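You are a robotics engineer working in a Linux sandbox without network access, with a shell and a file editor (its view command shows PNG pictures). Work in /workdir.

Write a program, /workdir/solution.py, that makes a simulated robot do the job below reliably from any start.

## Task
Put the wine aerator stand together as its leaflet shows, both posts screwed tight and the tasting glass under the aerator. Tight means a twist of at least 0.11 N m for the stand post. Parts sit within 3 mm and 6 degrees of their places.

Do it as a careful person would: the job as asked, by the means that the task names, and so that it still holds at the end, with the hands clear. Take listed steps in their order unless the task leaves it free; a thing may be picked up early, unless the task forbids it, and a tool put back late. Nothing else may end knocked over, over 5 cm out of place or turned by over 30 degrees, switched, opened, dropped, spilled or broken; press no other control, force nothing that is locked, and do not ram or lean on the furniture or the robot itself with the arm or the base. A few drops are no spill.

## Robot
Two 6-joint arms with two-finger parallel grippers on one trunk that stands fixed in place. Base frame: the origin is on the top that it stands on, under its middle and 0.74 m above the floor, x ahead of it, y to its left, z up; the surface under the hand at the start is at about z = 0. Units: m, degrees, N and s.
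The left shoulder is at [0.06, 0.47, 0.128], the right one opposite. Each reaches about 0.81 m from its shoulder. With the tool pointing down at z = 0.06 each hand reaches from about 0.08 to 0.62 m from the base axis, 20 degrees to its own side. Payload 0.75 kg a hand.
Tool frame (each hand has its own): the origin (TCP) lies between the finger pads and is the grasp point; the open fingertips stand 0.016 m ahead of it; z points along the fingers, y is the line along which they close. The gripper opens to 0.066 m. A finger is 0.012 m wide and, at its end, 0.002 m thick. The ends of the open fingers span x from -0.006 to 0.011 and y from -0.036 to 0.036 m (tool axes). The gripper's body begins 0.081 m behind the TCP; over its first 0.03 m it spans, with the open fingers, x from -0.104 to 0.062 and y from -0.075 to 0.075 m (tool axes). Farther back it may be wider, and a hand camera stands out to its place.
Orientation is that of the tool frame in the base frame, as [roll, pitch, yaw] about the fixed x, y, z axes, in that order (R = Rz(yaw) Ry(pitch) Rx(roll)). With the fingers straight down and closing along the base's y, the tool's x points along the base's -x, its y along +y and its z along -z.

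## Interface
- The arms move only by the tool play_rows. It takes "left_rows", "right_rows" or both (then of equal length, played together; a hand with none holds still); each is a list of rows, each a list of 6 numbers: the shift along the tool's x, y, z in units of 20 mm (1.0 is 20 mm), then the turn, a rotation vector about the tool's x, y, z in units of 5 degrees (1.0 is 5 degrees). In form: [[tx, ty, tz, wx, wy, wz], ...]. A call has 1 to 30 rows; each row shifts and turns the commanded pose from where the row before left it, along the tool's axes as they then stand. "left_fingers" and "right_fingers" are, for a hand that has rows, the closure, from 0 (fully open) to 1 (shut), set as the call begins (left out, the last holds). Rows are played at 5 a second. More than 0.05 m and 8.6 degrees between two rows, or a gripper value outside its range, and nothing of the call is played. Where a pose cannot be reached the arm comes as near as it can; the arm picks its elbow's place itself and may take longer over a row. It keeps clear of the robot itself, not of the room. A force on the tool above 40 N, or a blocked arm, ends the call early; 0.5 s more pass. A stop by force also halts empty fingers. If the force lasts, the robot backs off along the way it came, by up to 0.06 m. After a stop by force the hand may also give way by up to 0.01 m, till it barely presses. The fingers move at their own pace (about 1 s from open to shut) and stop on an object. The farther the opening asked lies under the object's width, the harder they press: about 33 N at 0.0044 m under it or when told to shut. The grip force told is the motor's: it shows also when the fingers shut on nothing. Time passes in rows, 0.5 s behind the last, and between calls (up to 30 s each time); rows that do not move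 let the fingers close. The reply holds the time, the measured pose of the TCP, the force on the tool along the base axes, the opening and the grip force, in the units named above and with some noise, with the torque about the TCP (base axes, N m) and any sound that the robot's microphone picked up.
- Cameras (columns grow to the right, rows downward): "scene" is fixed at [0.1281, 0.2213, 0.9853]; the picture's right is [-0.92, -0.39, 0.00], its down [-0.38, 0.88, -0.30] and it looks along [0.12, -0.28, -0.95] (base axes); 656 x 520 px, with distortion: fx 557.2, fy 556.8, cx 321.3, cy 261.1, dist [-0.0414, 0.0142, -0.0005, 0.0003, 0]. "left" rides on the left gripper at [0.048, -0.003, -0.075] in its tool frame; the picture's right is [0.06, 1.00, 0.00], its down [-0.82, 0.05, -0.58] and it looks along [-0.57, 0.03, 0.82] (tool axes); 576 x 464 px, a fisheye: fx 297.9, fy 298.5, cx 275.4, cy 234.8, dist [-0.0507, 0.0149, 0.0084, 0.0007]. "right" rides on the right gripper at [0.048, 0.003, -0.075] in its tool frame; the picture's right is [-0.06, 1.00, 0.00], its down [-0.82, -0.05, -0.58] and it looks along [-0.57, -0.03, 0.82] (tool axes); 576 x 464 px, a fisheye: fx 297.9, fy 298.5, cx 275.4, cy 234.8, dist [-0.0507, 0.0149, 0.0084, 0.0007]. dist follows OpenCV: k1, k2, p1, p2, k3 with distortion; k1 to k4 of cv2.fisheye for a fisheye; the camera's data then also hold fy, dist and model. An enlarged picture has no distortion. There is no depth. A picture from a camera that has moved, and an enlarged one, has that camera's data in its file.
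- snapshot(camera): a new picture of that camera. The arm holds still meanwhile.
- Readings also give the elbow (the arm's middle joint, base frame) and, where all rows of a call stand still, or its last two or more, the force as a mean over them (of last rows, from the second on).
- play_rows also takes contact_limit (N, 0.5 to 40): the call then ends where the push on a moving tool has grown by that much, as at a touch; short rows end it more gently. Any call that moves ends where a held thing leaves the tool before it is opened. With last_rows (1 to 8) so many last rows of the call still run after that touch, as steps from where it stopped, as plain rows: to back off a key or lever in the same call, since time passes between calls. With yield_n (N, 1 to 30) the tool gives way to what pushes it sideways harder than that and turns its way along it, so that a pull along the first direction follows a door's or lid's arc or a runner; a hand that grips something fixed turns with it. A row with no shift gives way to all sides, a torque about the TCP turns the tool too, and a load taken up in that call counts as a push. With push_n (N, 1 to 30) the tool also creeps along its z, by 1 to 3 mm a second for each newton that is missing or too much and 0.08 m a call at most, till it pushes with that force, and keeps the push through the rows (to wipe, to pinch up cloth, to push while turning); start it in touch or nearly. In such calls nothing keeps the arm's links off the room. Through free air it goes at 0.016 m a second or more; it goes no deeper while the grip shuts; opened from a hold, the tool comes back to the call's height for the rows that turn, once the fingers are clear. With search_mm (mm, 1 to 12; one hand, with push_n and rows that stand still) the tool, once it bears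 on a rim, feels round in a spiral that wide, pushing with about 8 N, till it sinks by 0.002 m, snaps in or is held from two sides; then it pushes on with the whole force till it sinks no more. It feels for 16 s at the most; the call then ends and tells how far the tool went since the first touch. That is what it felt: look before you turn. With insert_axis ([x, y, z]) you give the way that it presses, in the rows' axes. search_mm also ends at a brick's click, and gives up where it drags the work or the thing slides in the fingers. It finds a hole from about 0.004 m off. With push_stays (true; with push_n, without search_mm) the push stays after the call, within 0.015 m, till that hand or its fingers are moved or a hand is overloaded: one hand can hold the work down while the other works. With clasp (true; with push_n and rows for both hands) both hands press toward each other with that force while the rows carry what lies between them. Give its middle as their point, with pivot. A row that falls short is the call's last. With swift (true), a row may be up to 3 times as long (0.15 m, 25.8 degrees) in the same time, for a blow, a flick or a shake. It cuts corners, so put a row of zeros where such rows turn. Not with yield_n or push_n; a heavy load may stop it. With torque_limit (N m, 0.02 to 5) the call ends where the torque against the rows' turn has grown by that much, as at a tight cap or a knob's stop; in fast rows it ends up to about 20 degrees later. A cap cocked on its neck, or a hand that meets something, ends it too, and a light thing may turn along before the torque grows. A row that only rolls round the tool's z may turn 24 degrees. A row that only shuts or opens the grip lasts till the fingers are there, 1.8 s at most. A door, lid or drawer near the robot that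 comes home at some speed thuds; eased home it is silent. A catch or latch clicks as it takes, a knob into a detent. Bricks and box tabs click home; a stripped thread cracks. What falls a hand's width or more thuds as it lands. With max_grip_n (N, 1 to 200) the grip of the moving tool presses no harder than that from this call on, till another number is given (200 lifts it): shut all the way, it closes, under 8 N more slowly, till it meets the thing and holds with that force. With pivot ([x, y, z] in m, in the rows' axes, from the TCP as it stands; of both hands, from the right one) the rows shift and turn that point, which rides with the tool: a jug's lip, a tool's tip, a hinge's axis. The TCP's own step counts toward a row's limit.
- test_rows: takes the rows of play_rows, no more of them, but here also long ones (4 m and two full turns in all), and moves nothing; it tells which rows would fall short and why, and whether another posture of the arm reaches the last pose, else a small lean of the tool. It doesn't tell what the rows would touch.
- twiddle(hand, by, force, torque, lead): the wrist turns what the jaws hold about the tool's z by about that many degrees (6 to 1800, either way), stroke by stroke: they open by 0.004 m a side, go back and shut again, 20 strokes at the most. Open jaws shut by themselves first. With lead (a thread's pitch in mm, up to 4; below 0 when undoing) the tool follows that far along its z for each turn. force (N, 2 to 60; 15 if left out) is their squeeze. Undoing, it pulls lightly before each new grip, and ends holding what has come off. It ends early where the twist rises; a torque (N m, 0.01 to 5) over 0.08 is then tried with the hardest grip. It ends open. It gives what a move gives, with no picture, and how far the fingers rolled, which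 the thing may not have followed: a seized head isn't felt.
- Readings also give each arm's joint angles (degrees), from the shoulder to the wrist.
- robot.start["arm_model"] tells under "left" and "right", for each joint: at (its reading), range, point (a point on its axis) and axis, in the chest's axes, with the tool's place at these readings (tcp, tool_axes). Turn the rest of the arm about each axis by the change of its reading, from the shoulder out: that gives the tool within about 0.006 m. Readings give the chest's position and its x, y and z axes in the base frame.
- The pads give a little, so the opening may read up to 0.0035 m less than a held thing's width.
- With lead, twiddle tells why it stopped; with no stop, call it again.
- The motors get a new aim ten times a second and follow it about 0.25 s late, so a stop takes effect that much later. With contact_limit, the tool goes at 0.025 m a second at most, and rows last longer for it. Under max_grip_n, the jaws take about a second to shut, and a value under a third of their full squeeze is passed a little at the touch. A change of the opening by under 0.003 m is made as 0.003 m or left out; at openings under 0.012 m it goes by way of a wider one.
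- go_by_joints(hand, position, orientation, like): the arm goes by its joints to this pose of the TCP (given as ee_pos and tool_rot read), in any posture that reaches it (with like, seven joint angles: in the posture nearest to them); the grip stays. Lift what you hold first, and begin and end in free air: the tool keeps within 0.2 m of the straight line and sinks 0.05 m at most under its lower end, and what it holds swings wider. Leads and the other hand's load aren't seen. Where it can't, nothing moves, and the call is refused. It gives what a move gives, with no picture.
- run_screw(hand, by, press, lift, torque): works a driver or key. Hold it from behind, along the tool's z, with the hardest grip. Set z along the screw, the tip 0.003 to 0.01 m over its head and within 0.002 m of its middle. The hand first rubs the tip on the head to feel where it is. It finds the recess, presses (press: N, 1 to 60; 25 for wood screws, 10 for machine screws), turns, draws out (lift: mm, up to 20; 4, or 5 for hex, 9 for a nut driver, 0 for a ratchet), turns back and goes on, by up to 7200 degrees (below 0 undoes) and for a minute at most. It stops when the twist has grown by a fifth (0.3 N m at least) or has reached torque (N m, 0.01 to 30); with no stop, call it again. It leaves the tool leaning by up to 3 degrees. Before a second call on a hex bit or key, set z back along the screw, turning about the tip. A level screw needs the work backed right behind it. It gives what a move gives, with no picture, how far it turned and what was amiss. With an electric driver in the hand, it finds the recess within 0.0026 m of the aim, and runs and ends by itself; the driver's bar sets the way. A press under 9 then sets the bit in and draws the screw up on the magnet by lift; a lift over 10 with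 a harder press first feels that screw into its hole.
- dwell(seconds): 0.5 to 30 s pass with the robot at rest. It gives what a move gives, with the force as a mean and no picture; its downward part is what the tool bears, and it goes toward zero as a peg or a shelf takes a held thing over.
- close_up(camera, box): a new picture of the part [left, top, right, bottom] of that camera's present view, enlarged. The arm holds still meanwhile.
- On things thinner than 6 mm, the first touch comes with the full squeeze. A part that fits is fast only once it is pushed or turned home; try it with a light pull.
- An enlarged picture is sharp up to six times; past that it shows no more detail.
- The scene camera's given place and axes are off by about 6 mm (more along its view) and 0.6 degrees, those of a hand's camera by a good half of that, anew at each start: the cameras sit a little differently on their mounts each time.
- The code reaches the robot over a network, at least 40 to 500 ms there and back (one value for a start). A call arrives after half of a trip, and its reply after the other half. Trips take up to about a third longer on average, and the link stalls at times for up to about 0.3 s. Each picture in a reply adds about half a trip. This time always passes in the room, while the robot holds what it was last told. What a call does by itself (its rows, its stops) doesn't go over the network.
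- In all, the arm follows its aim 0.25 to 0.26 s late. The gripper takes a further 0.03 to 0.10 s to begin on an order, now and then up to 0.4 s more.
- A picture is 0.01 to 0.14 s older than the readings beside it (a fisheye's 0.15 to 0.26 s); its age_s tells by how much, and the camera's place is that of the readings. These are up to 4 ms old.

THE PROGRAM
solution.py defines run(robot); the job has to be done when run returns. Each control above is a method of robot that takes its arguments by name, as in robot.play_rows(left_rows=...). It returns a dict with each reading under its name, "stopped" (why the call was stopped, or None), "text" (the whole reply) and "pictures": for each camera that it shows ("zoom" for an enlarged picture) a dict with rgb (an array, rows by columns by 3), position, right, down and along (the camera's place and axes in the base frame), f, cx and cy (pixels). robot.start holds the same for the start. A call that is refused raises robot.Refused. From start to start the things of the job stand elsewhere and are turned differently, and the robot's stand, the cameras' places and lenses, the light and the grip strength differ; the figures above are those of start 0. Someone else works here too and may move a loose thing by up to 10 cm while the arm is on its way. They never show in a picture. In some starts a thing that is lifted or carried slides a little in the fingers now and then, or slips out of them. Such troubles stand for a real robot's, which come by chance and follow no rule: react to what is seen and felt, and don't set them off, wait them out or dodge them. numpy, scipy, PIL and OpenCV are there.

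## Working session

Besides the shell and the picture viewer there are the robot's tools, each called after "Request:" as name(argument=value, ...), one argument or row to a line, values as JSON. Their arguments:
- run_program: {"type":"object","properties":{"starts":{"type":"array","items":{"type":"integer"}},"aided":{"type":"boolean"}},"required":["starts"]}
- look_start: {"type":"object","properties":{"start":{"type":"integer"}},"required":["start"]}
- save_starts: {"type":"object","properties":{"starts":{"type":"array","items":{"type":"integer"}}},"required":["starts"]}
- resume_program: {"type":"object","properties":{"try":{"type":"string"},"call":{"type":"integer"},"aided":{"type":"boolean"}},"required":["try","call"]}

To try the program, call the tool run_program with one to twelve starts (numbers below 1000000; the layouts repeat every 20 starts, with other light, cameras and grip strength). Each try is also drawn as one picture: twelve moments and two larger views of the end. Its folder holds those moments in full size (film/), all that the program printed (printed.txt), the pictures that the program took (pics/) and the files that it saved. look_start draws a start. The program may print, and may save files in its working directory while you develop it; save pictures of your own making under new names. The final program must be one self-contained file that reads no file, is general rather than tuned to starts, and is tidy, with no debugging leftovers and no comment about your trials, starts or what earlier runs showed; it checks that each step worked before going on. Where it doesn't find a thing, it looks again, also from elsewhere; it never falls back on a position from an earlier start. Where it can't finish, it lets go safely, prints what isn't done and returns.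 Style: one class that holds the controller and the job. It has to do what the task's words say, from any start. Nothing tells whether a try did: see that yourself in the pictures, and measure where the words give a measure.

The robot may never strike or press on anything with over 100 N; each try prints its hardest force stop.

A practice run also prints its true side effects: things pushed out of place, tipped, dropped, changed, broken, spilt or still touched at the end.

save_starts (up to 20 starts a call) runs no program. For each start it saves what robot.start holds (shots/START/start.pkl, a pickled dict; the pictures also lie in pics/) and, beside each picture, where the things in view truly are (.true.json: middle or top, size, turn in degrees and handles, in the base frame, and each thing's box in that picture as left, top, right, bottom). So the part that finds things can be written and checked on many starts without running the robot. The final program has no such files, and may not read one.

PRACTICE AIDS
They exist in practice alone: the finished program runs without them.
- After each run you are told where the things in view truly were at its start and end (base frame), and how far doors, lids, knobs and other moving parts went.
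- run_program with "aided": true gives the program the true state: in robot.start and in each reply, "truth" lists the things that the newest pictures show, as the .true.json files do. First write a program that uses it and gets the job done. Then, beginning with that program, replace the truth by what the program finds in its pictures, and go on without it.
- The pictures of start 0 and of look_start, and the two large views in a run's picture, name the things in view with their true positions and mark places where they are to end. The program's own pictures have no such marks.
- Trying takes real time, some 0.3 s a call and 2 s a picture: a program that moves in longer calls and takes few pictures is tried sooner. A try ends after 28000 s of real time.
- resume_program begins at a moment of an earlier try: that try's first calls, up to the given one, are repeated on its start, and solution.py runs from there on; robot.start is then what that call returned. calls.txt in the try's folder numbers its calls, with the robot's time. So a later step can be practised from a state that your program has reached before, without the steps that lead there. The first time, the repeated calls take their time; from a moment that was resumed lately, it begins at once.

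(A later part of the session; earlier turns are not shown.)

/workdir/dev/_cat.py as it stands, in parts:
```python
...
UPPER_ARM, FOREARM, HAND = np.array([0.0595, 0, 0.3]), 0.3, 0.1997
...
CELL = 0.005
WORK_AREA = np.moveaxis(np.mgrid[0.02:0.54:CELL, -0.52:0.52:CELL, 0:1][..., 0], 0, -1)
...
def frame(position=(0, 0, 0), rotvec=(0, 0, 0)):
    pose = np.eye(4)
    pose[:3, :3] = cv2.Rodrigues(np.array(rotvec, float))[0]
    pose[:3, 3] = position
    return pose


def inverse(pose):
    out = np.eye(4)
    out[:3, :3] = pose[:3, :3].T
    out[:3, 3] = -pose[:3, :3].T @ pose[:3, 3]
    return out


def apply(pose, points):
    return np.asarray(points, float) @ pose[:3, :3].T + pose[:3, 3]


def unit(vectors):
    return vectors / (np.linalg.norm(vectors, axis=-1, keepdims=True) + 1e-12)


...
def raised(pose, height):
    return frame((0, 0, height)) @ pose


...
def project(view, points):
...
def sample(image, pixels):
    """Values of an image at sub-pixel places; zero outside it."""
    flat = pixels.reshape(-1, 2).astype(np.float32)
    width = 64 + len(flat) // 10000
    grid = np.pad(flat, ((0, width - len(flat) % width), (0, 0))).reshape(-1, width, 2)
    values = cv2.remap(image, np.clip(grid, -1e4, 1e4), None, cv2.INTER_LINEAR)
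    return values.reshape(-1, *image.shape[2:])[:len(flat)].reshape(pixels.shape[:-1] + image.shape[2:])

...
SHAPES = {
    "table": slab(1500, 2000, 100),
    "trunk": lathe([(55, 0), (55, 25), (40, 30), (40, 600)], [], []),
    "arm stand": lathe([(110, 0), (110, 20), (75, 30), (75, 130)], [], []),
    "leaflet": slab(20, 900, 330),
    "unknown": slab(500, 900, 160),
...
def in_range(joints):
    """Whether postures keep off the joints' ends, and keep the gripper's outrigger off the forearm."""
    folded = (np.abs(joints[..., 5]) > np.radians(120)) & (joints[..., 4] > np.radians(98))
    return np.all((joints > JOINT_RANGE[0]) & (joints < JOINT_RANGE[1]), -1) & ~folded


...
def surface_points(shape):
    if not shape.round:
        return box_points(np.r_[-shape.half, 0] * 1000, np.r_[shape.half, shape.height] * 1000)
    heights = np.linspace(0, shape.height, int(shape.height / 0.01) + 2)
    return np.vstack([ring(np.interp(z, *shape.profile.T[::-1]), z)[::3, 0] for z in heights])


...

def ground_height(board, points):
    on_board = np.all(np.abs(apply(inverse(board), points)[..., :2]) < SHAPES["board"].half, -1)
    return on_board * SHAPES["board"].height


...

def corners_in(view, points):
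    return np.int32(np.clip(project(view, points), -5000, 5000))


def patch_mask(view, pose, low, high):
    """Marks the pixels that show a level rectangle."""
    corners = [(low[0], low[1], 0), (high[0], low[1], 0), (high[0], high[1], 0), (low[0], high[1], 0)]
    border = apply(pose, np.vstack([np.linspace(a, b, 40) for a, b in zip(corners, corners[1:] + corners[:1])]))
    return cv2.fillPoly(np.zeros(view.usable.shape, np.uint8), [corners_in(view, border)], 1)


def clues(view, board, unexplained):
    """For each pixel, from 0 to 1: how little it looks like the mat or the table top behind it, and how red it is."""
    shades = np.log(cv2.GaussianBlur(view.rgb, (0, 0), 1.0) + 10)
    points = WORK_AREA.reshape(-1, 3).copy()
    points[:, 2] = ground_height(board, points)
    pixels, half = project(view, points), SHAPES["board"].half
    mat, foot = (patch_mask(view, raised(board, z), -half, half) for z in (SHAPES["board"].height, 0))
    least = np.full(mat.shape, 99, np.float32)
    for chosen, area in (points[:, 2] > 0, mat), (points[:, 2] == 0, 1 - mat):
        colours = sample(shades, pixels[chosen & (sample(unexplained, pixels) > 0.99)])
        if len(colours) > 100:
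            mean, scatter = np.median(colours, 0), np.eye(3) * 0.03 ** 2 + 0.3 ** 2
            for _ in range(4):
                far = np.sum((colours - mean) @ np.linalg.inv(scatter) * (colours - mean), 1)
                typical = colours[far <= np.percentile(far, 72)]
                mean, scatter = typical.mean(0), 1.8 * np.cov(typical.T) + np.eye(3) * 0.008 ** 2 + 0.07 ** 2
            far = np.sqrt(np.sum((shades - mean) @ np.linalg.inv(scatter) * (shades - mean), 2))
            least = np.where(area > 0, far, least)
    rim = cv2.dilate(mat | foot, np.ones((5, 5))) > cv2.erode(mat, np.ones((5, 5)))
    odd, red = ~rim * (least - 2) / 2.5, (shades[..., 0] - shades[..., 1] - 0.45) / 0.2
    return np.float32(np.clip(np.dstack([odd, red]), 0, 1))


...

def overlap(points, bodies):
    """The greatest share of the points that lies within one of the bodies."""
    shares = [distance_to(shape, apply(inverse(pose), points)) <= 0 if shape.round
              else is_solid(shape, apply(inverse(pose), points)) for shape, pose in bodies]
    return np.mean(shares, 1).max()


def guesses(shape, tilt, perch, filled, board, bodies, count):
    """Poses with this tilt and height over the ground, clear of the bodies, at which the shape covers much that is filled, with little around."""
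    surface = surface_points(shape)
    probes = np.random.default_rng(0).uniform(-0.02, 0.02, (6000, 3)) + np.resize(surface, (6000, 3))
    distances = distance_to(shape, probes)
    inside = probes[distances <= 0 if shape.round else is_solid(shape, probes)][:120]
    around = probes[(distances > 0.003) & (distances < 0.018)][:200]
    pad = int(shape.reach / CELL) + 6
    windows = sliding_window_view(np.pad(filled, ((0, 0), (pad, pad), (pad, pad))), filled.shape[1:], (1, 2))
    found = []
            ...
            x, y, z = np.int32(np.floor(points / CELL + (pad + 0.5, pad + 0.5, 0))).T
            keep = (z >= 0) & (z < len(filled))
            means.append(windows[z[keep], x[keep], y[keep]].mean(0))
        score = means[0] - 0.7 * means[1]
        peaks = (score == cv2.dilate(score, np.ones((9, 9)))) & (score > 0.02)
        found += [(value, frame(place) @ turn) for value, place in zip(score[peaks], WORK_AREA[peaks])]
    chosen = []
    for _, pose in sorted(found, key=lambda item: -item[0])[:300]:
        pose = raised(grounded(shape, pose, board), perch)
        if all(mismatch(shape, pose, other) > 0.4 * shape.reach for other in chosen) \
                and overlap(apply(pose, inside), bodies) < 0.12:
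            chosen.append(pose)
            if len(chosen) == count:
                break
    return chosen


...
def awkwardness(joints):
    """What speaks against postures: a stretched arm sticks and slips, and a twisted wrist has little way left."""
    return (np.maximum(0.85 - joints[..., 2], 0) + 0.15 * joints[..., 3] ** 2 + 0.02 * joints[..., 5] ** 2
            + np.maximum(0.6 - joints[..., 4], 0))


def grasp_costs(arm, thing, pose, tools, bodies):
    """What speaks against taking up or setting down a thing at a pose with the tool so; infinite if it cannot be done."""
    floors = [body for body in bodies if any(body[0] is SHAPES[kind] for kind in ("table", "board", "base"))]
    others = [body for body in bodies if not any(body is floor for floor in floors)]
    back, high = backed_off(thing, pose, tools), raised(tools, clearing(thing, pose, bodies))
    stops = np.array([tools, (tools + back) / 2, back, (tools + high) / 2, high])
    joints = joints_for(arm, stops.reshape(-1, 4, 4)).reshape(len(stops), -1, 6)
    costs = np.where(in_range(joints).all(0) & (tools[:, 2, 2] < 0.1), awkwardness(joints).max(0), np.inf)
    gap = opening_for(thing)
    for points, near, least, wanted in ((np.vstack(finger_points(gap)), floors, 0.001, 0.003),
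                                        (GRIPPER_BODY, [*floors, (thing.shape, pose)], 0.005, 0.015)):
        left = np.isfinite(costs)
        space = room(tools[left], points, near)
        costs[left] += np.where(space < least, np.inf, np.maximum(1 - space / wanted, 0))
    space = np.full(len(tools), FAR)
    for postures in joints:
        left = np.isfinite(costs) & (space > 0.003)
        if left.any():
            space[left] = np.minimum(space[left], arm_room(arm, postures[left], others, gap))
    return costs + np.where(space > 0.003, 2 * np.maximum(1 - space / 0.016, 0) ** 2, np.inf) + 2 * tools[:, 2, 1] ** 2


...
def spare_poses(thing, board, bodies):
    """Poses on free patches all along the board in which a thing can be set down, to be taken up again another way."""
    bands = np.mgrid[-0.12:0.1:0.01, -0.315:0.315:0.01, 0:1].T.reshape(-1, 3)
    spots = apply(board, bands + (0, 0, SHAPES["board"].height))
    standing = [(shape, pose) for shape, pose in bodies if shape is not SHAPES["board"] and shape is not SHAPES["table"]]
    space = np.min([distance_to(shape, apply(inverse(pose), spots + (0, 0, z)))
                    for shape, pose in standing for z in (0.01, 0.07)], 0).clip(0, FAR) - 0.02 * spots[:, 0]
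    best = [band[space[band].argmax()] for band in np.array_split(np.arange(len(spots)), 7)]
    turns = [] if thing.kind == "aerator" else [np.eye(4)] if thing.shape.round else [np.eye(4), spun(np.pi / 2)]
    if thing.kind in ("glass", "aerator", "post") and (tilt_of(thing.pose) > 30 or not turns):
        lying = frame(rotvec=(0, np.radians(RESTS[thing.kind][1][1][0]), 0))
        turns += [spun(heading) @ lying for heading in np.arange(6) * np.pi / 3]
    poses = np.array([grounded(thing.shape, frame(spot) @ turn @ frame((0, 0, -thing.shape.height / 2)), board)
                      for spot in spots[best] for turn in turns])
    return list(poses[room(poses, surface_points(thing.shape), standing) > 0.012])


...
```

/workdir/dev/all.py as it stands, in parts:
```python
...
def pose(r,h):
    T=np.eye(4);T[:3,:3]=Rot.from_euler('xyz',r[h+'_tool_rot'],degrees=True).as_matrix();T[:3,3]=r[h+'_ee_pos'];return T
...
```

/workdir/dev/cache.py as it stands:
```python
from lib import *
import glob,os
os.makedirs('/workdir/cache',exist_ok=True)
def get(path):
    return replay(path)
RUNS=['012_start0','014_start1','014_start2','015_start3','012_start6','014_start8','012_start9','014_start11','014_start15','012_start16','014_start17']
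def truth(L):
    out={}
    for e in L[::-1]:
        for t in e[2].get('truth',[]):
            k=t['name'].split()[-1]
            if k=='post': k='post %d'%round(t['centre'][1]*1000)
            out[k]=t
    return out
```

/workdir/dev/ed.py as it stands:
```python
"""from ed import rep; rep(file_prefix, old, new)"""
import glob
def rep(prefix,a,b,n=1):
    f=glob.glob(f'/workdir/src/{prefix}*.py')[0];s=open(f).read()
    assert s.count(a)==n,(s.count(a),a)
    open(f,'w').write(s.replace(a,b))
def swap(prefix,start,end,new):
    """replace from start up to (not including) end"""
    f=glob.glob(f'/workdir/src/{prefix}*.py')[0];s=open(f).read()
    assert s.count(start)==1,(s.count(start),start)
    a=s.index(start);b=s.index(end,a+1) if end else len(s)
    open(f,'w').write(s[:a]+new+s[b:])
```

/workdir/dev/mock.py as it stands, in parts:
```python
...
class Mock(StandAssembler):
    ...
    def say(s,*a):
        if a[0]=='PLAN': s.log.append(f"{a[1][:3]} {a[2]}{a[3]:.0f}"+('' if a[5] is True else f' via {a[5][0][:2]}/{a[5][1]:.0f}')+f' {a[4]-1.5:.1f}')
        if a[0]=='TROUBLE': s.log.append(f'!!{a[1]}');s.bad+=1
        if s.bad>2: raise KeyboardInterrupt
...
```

View /workdir/v/a.png

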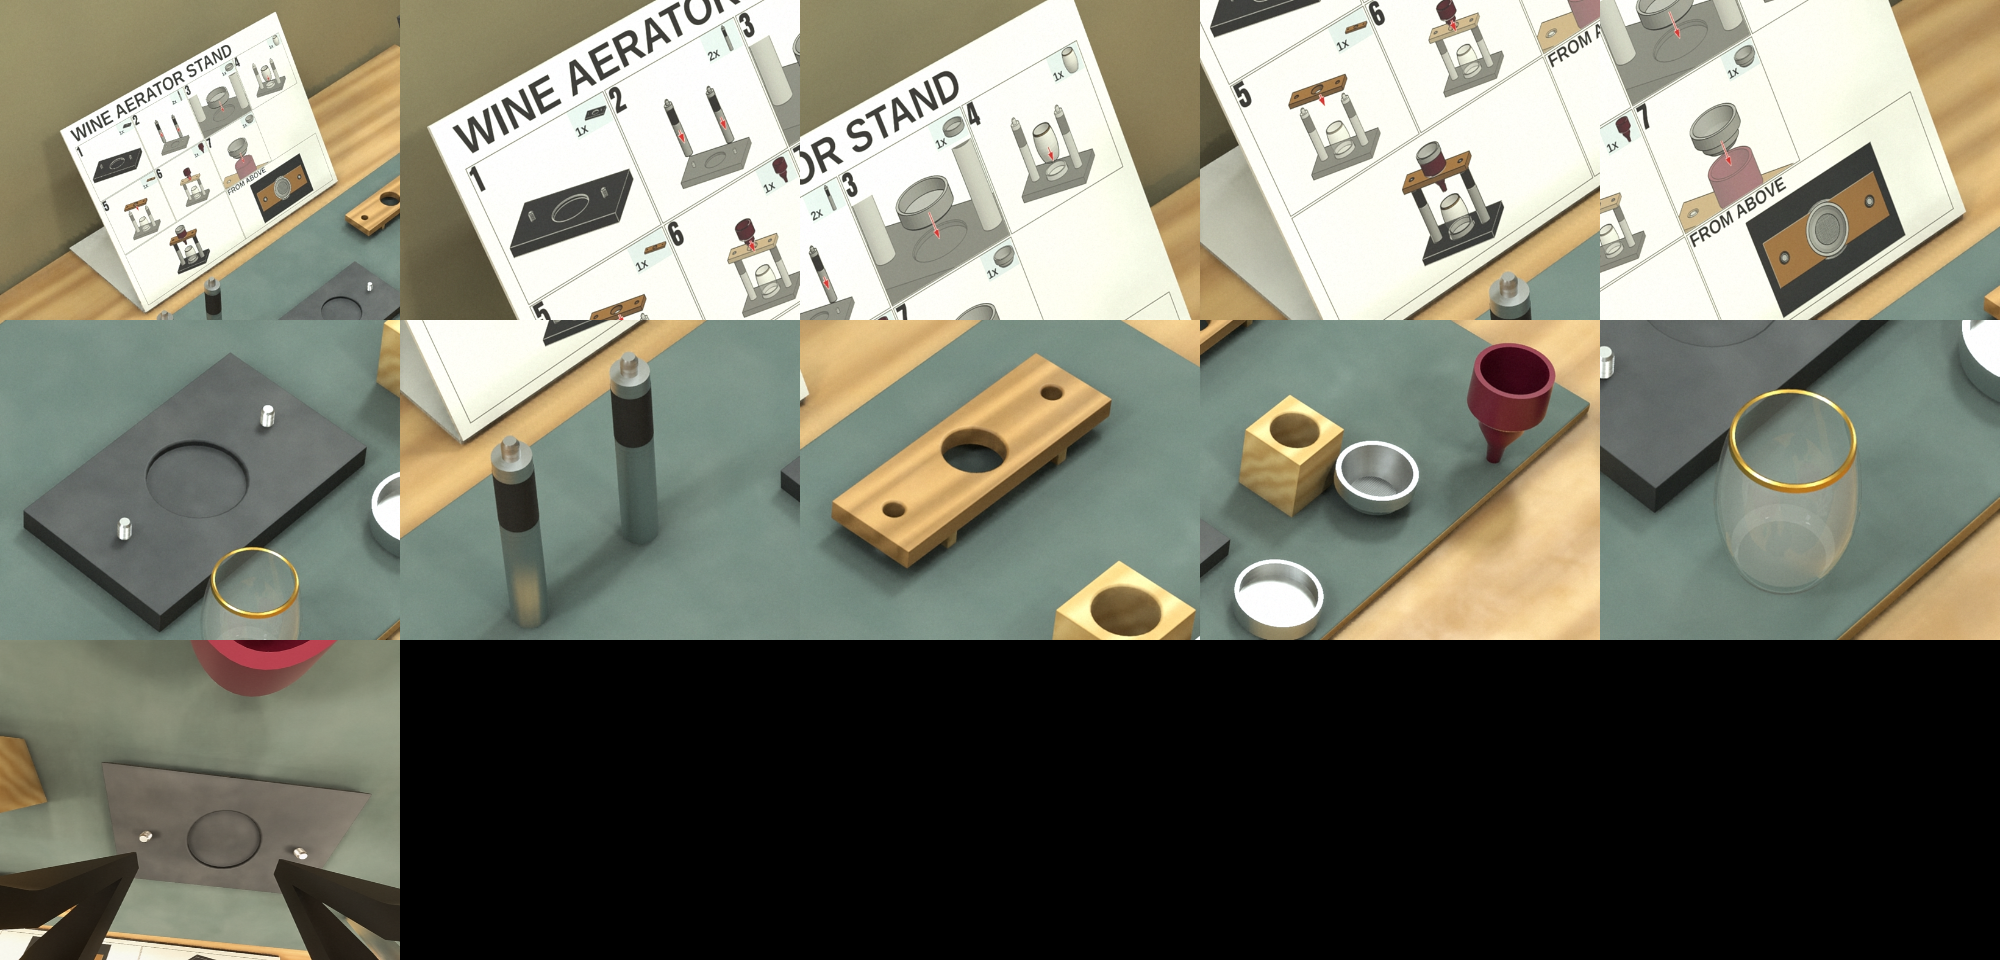

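```bash
cd /workdir && cp -r src /tmp/src_021 && cd dev && python3 - <<'E'
from ed import *
# ---- floors
swap('50','def ground_height','def corners_in','''def ground_height(floors, points):
    """The height of the table, or of the uppermost of the plates that lie on it, under each point."""
    heights = np.zeros(points.shape[:-1])
    for floor in floors:
        over = np.all(np.abs(apply(inverse(floor.pose), points)[..., :2]) < floor.shape.half, -1)
        heights[over] = floor.pose[2, 3] + floor.shape.height
    return heights


def grounded(shape, pose, floors):
    """The pose raised or lowered until the shape touches the ground."""
    points = apply(pose, surface_points(shape))
    return raised(pose, np.max(ground_height(floors, points) - points[:, 2]))


''')
swap('50','def clues','def overlap','''def strangeness(shades, colours):
    """How many standard deviations each pixel's shade is away from what most of the colours are like."""
    def squared(values):
        return np.sum((values - mean) @ np.linalg.inv(scatter) * (values - mean), -1)

    mean, scatter = np.median(colours, 0), np.eye(3) * 0.03 ** 2 + 0.3 ** 2
    for _ in range(4):
        typical = colours[squared(colours) <= np.percentile(squared(colours), 72)]
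        mean, scatter = typical.mean(0), 1.8 * np.cov(typical.T) + np.eye(3) * 0.008 ** 2 + 0.07 ** 2
    return np.sqrt(squared(shades))


def clues(view, floors, ground, unexplained):
    """For each pixel, from 0 to 1: how little it looks like the ground behind it, and how red it is."""
    shades = np.log(cv2.GaussianBlur(view.rgb, (0, 0), 1.0) + 10)
    levels, rim, brush = np.zeros(view.usable.shape), np.zeros(view.usable.shape, bool), np.ones((5, 5))
    for floor in floors:
        top, foot = (patch_mask(view, raised(floor.pose, z), -floor.shape.half, floor.shape.half)
                     for z in (floor.shape.height, 0))
        levels[top > 0] = floor.pose[2, 3] + floor.shape.height
        rim |= cv2.dilate(top | foot, brush) > cv2.erode(top, brush)
    pixels, strange = project(view, ground), np.full(levels.shape, 99.0)
    for level in np.unique(ground[..., 2]):
        colours = sample(shades, pixels[(ground[..., 2] == level) & (sample(unexplained, pixels) > 0.99)])
        if len(colours) > 100:
            strange[levels == level] = strangeness(shades[levels == level], colours)
    odd, red = ~rim * (strange - 2) / 2.5, (shades[..., 0] - shades[..., 1] - 0.45) / 0.2
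    return np.float32(np.clip(np.dstack([odd, red]), 0, 1))


def vote(views, floors, bodies):
    """For each cell of the work area, layer by layer above the ground, how much of each clue the views see there.

    What shows one of the known bodies, or lies beyond the work area, has no say.
    """
    ground = WORK_AREA + ground_height(floors, WORK_AREA)[..., None] * (0, 0, 1)
    cells = ground + np.arange(0.5, 30)[:, None, None, None] * (0, 0, CELL)
    known = [apply(pose, surface_points(shape)) for shape, pose in bodies
             if shape.reach < 0.35 and shape is not SHAPES["base"]]
    filled, weights = 0, 0.3
    for view in views:
        unexplained = view.usable * patch_mask(view, np.eye(4), (-0.01, -0.55), (floors[0].pose[0, 3] + 0.175, 0.55))
        for points in known:
            ahead = points[unit(apply(inverse(view.pose), points))[:, 2] > 0.3]
            if len(ahead):
                cv2.fillConvexPoly(unexplained, cv2.convexHull(corners_in(view, ahead)), 0)
        unexplained, pixels = cv2.erode(unexplained, np.ones((5, 5))), project(view, cells)
        weight = sample(unexplained, pixels) * 0.06 / np.sum((cells - view.pose[:3, 3]) ** 2, -1).clip(0.02, 0.2)
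        filled = filled + weight[..., None] * sample(clues(view, floors, ground, unexplained), pixels)
        weights = weights + weight
    return np.float32(filled / weights[..., None])


''')
rep('50','''def guesses(shape, tilt, perch, filled, board, bodies, count):
    """Poses with this tilt and height over the ground, clear of the bodies, at which the shape covers much that is filled, with little around."""''',
'''def guesses(shape, tilt, perch, filled, floors, bodies, count):
    """Poses with this tilt and height over the ground at which the shape covers much that is filled, and no body."""''')
rep('50','raised(grounded(shape, pose, board), perch)','raised(grounded(shape, pose, floors), perch)')
rep('55','''    spots = apply(board, bands''','''    spots = apply(board.pose, bands''')
rep('55','''frame((0, 0, -thing.shape.height / 2)), board)''','''frame((0, 0, -thing.shape.height / 2)), [board])''')
rep('55','''    return costs + np.where(space > 0.003, 2 * np.maximum(1 - space / 0.016, 0) ** 2, np.inf) + 2 * tools[:, 2, 1] ** 2''',
'''    costs += np.where(space > 0.003, 2 * np.maximum(1 - space / 0.016, 0) ** 2, np.inf)
    return costs + 2 * tools[:, 2, 1] ** 2 + 3 * np.maximum(tools[:, 2, 2] + 0.55, 0)''')
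rep('55','''    costs = np.where(in_range(joints).all(0) & (tools[:, 2, 2] < 0.1), awkwardness(joints).max(0), np.inf)''',
'''    wrist_height = tools[:, 2, 3] - HAND * tools[:, 2, 2]
    costs = np.where(in_range(joints).all(0) & (tools[:, 2, 2] < 0.1) & (wrist_height > 0.085),
                     awkwardness(joints).max(0), np.inf)''')
E
grep -n "grounded\|vote(\|guesses(\|spare_poses" ../src/*.py t*.py mock.py | cut -c1-170; cat t9.py t11.py; grep -h "SEAT.*post" ../runs/021_start*/debug.txt | awk '{print $0}' | python3 -c "
import sys,re
z=[float(re.findall(r'-?\d+\.?\d*',l.split('[')[2])[2]) for l in sys.stdin]
print(sorted(round(x,1) for x in z if x>-5))"
```

```text
../src/50_finding.py:33:def grounded(shape, pose, floors):
../src/50_finding.py:80:def vote(views, floors, bodies):
../src/50_finding.py:110:def guesses(shape, tilt, perch, filled, floors, bodies, count):
../src/50_finding.py:133:        pose = raised(grounded(shape, pose, floors), perch)
../src/55_grasps.py:94:def spare_poses(thing, board, bodies):
../src/55_grasps.py:106:    poses = np.array([grounded(thing.shape, frame(spot) @ turn @ frame((0, 0, -thing.shape.height / 2)), [board])
../src/60_controller.py:223:            for pose in guesses(thing.shape, tilt, perch, filled[..., int(kind == "aerator")],
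../src/60_controller.py:229:                    sunk = (grounded(thing.shape, again.pose, self.things["board"].pose) - again.pose)[2, 3]
../src/60_controller.py:248:                filled = vote(views, self.things["board"].pose, self.obstacles())
../src/60_controller.py:463:        poses = spare_poses(thing, self.things["board"].pose, self.obstacles(but=[thing]) + self.holders)
t10.py:6:    H=vote(views,B,job.obstacles())[...,0]
t10.py:10:    for g in guesses(th.shape,78,0,H,B,others,10):
mock.py:44:            a=rng.uniform(0,6.3);P=grounded(th.shape,frame(np.r_[np.cos(a),np.sin(a),0]*rng.uniform(.04,.1))@th.pose,job.things['board'].pose)
from cache import *
for r in RUNS[int(sys.argv[1])::2]:
    job,views,L=get('/workdir/runs/'+r);views=views[:12];B=job.things['board'].pose;T=truth(L)
    A=B@inverse(frame((*T['board']['centre'][:2],0)));t0=time.time()
    d=job.identify(views);out=[]
    for n,th in job.things.items():
        if n=='board':continue
        cs=[apply(A,t['centre']) for m,t in T.items() if m.startswith(th.kind)] or [apply(A,np.add(T['base']['centre'],(-.04,-.17,0)))]
        e=min(np.linalg.norm((middle(th)-c)[:2]) for c in cs)
        out.append(f"{th.kind[:3]} {job.refit(th,views,.0003,.0003,.1).score:.2f} e{e*1e3:.0f}"+(f" t{tilt_of(th.pose):.0f}" if tilt_of(th.pose)>.1 else ''))
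    print(r[9:],f'{time.time()-t0:.0f}s',' | '.join(out),{n:[(round(x.score,2),round(tilt_of(x.pose)),middle(make_thing(n.split()[-1],x.pose)).round(3)) for x in f[:3]] for n,f in d.items()})
from cache import *
def world(s):
    st=pickle.load(open(f'/workdir/shots/{s}/start.pkl','rb'));job=StandAssembler(SimpleNamespace(start=st))
    T={t['name'].split()[-1]:t for t in json.load(open(f'/workdir/shots/{s}/pics/000_scene.true.json'))['things']}
    B=frame((*T['base']['centre'][:2],.01));th=job.things
    th['board']=make_thing('board',B@frame((.02,0,-.01)));th['base']=make_thing('base',B);th['block']=make_thing('block',B@frame((-.04,-.17,0)))
    th['bridge']=make_thing('bridge',B@frame((.105,-.23,.01)));th['first post']=make_thing('post',B@frame((.09,.17,0)));th['second post']=make_thing('post',B@frame((.09,.255,0)))
    AZ={(0,'aerator'):-95,(17,'aerator'):180,(1,'glass'):180,(16,'glass'):-139}
    for k in('dish','glass','aerator','strainer'): th[k]=make_thing(k,lying(T[k]['centre'],T[k]['tilt'],AZ.get((s,k),180),SHAPES[k].height))
    return job
if __name__=='__main__':
  for s in range(int(sys.argv[1]),20,2):
    job=world(s);B=job.things['base'].pose;out=[];t0=time.time()
    for n,seat in(('first post',(0,-POST_Y,.016)),('second post',(0,POST_Y,.016)),('dish',(0,0,.012)),('glass',(0,0,.016)),('bridge',(0,0,.151)),('aerator',(0,0,.113)),('strainer',(0,0,.184))):
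        th=job.things[n];bod=job.obstacles(but=[th]);tb=[grasp_table(job.arms,th,P,bod) for P in(th.pose,B@frame(seat))]
        (t,a,h),c=first_leg(tb);H=holds_of(th)[0][h]
        out.append(f"{n[:3]} {'LR'[a]}{180-tilt_of(H):3.0f} {c-1.5:.1f}" if np.isfinite(c) else f"{n[:3]} NONE {tb[0].costs.min(1)} {tb[1].costs.min(1)}")
        th.pose=B@frame(seat)
    print(f'{s:2} {time.time()-t0:.0f}s',' | '.join(out))
[-0.6, 0.3, 0.3, 0.3, 0.3, 0.3, 0.5, 0.5, 0.7, 0.8, 0.8, 0.9, 1.1, 1.1, 3.9, 4.1, 4.2, 4.3, 4.3, 4.3, 4.3, 4.3, 4.3, 4.3, 4.4, 4.5, 4.5, 4.5, 4.5, 4.5, 4.5, 4.6, 4.6, 4.7, 4.7, 4.8, 4.9, 4.9, 4.9, 4.9, 5.0, 5.1, 9.8]
```

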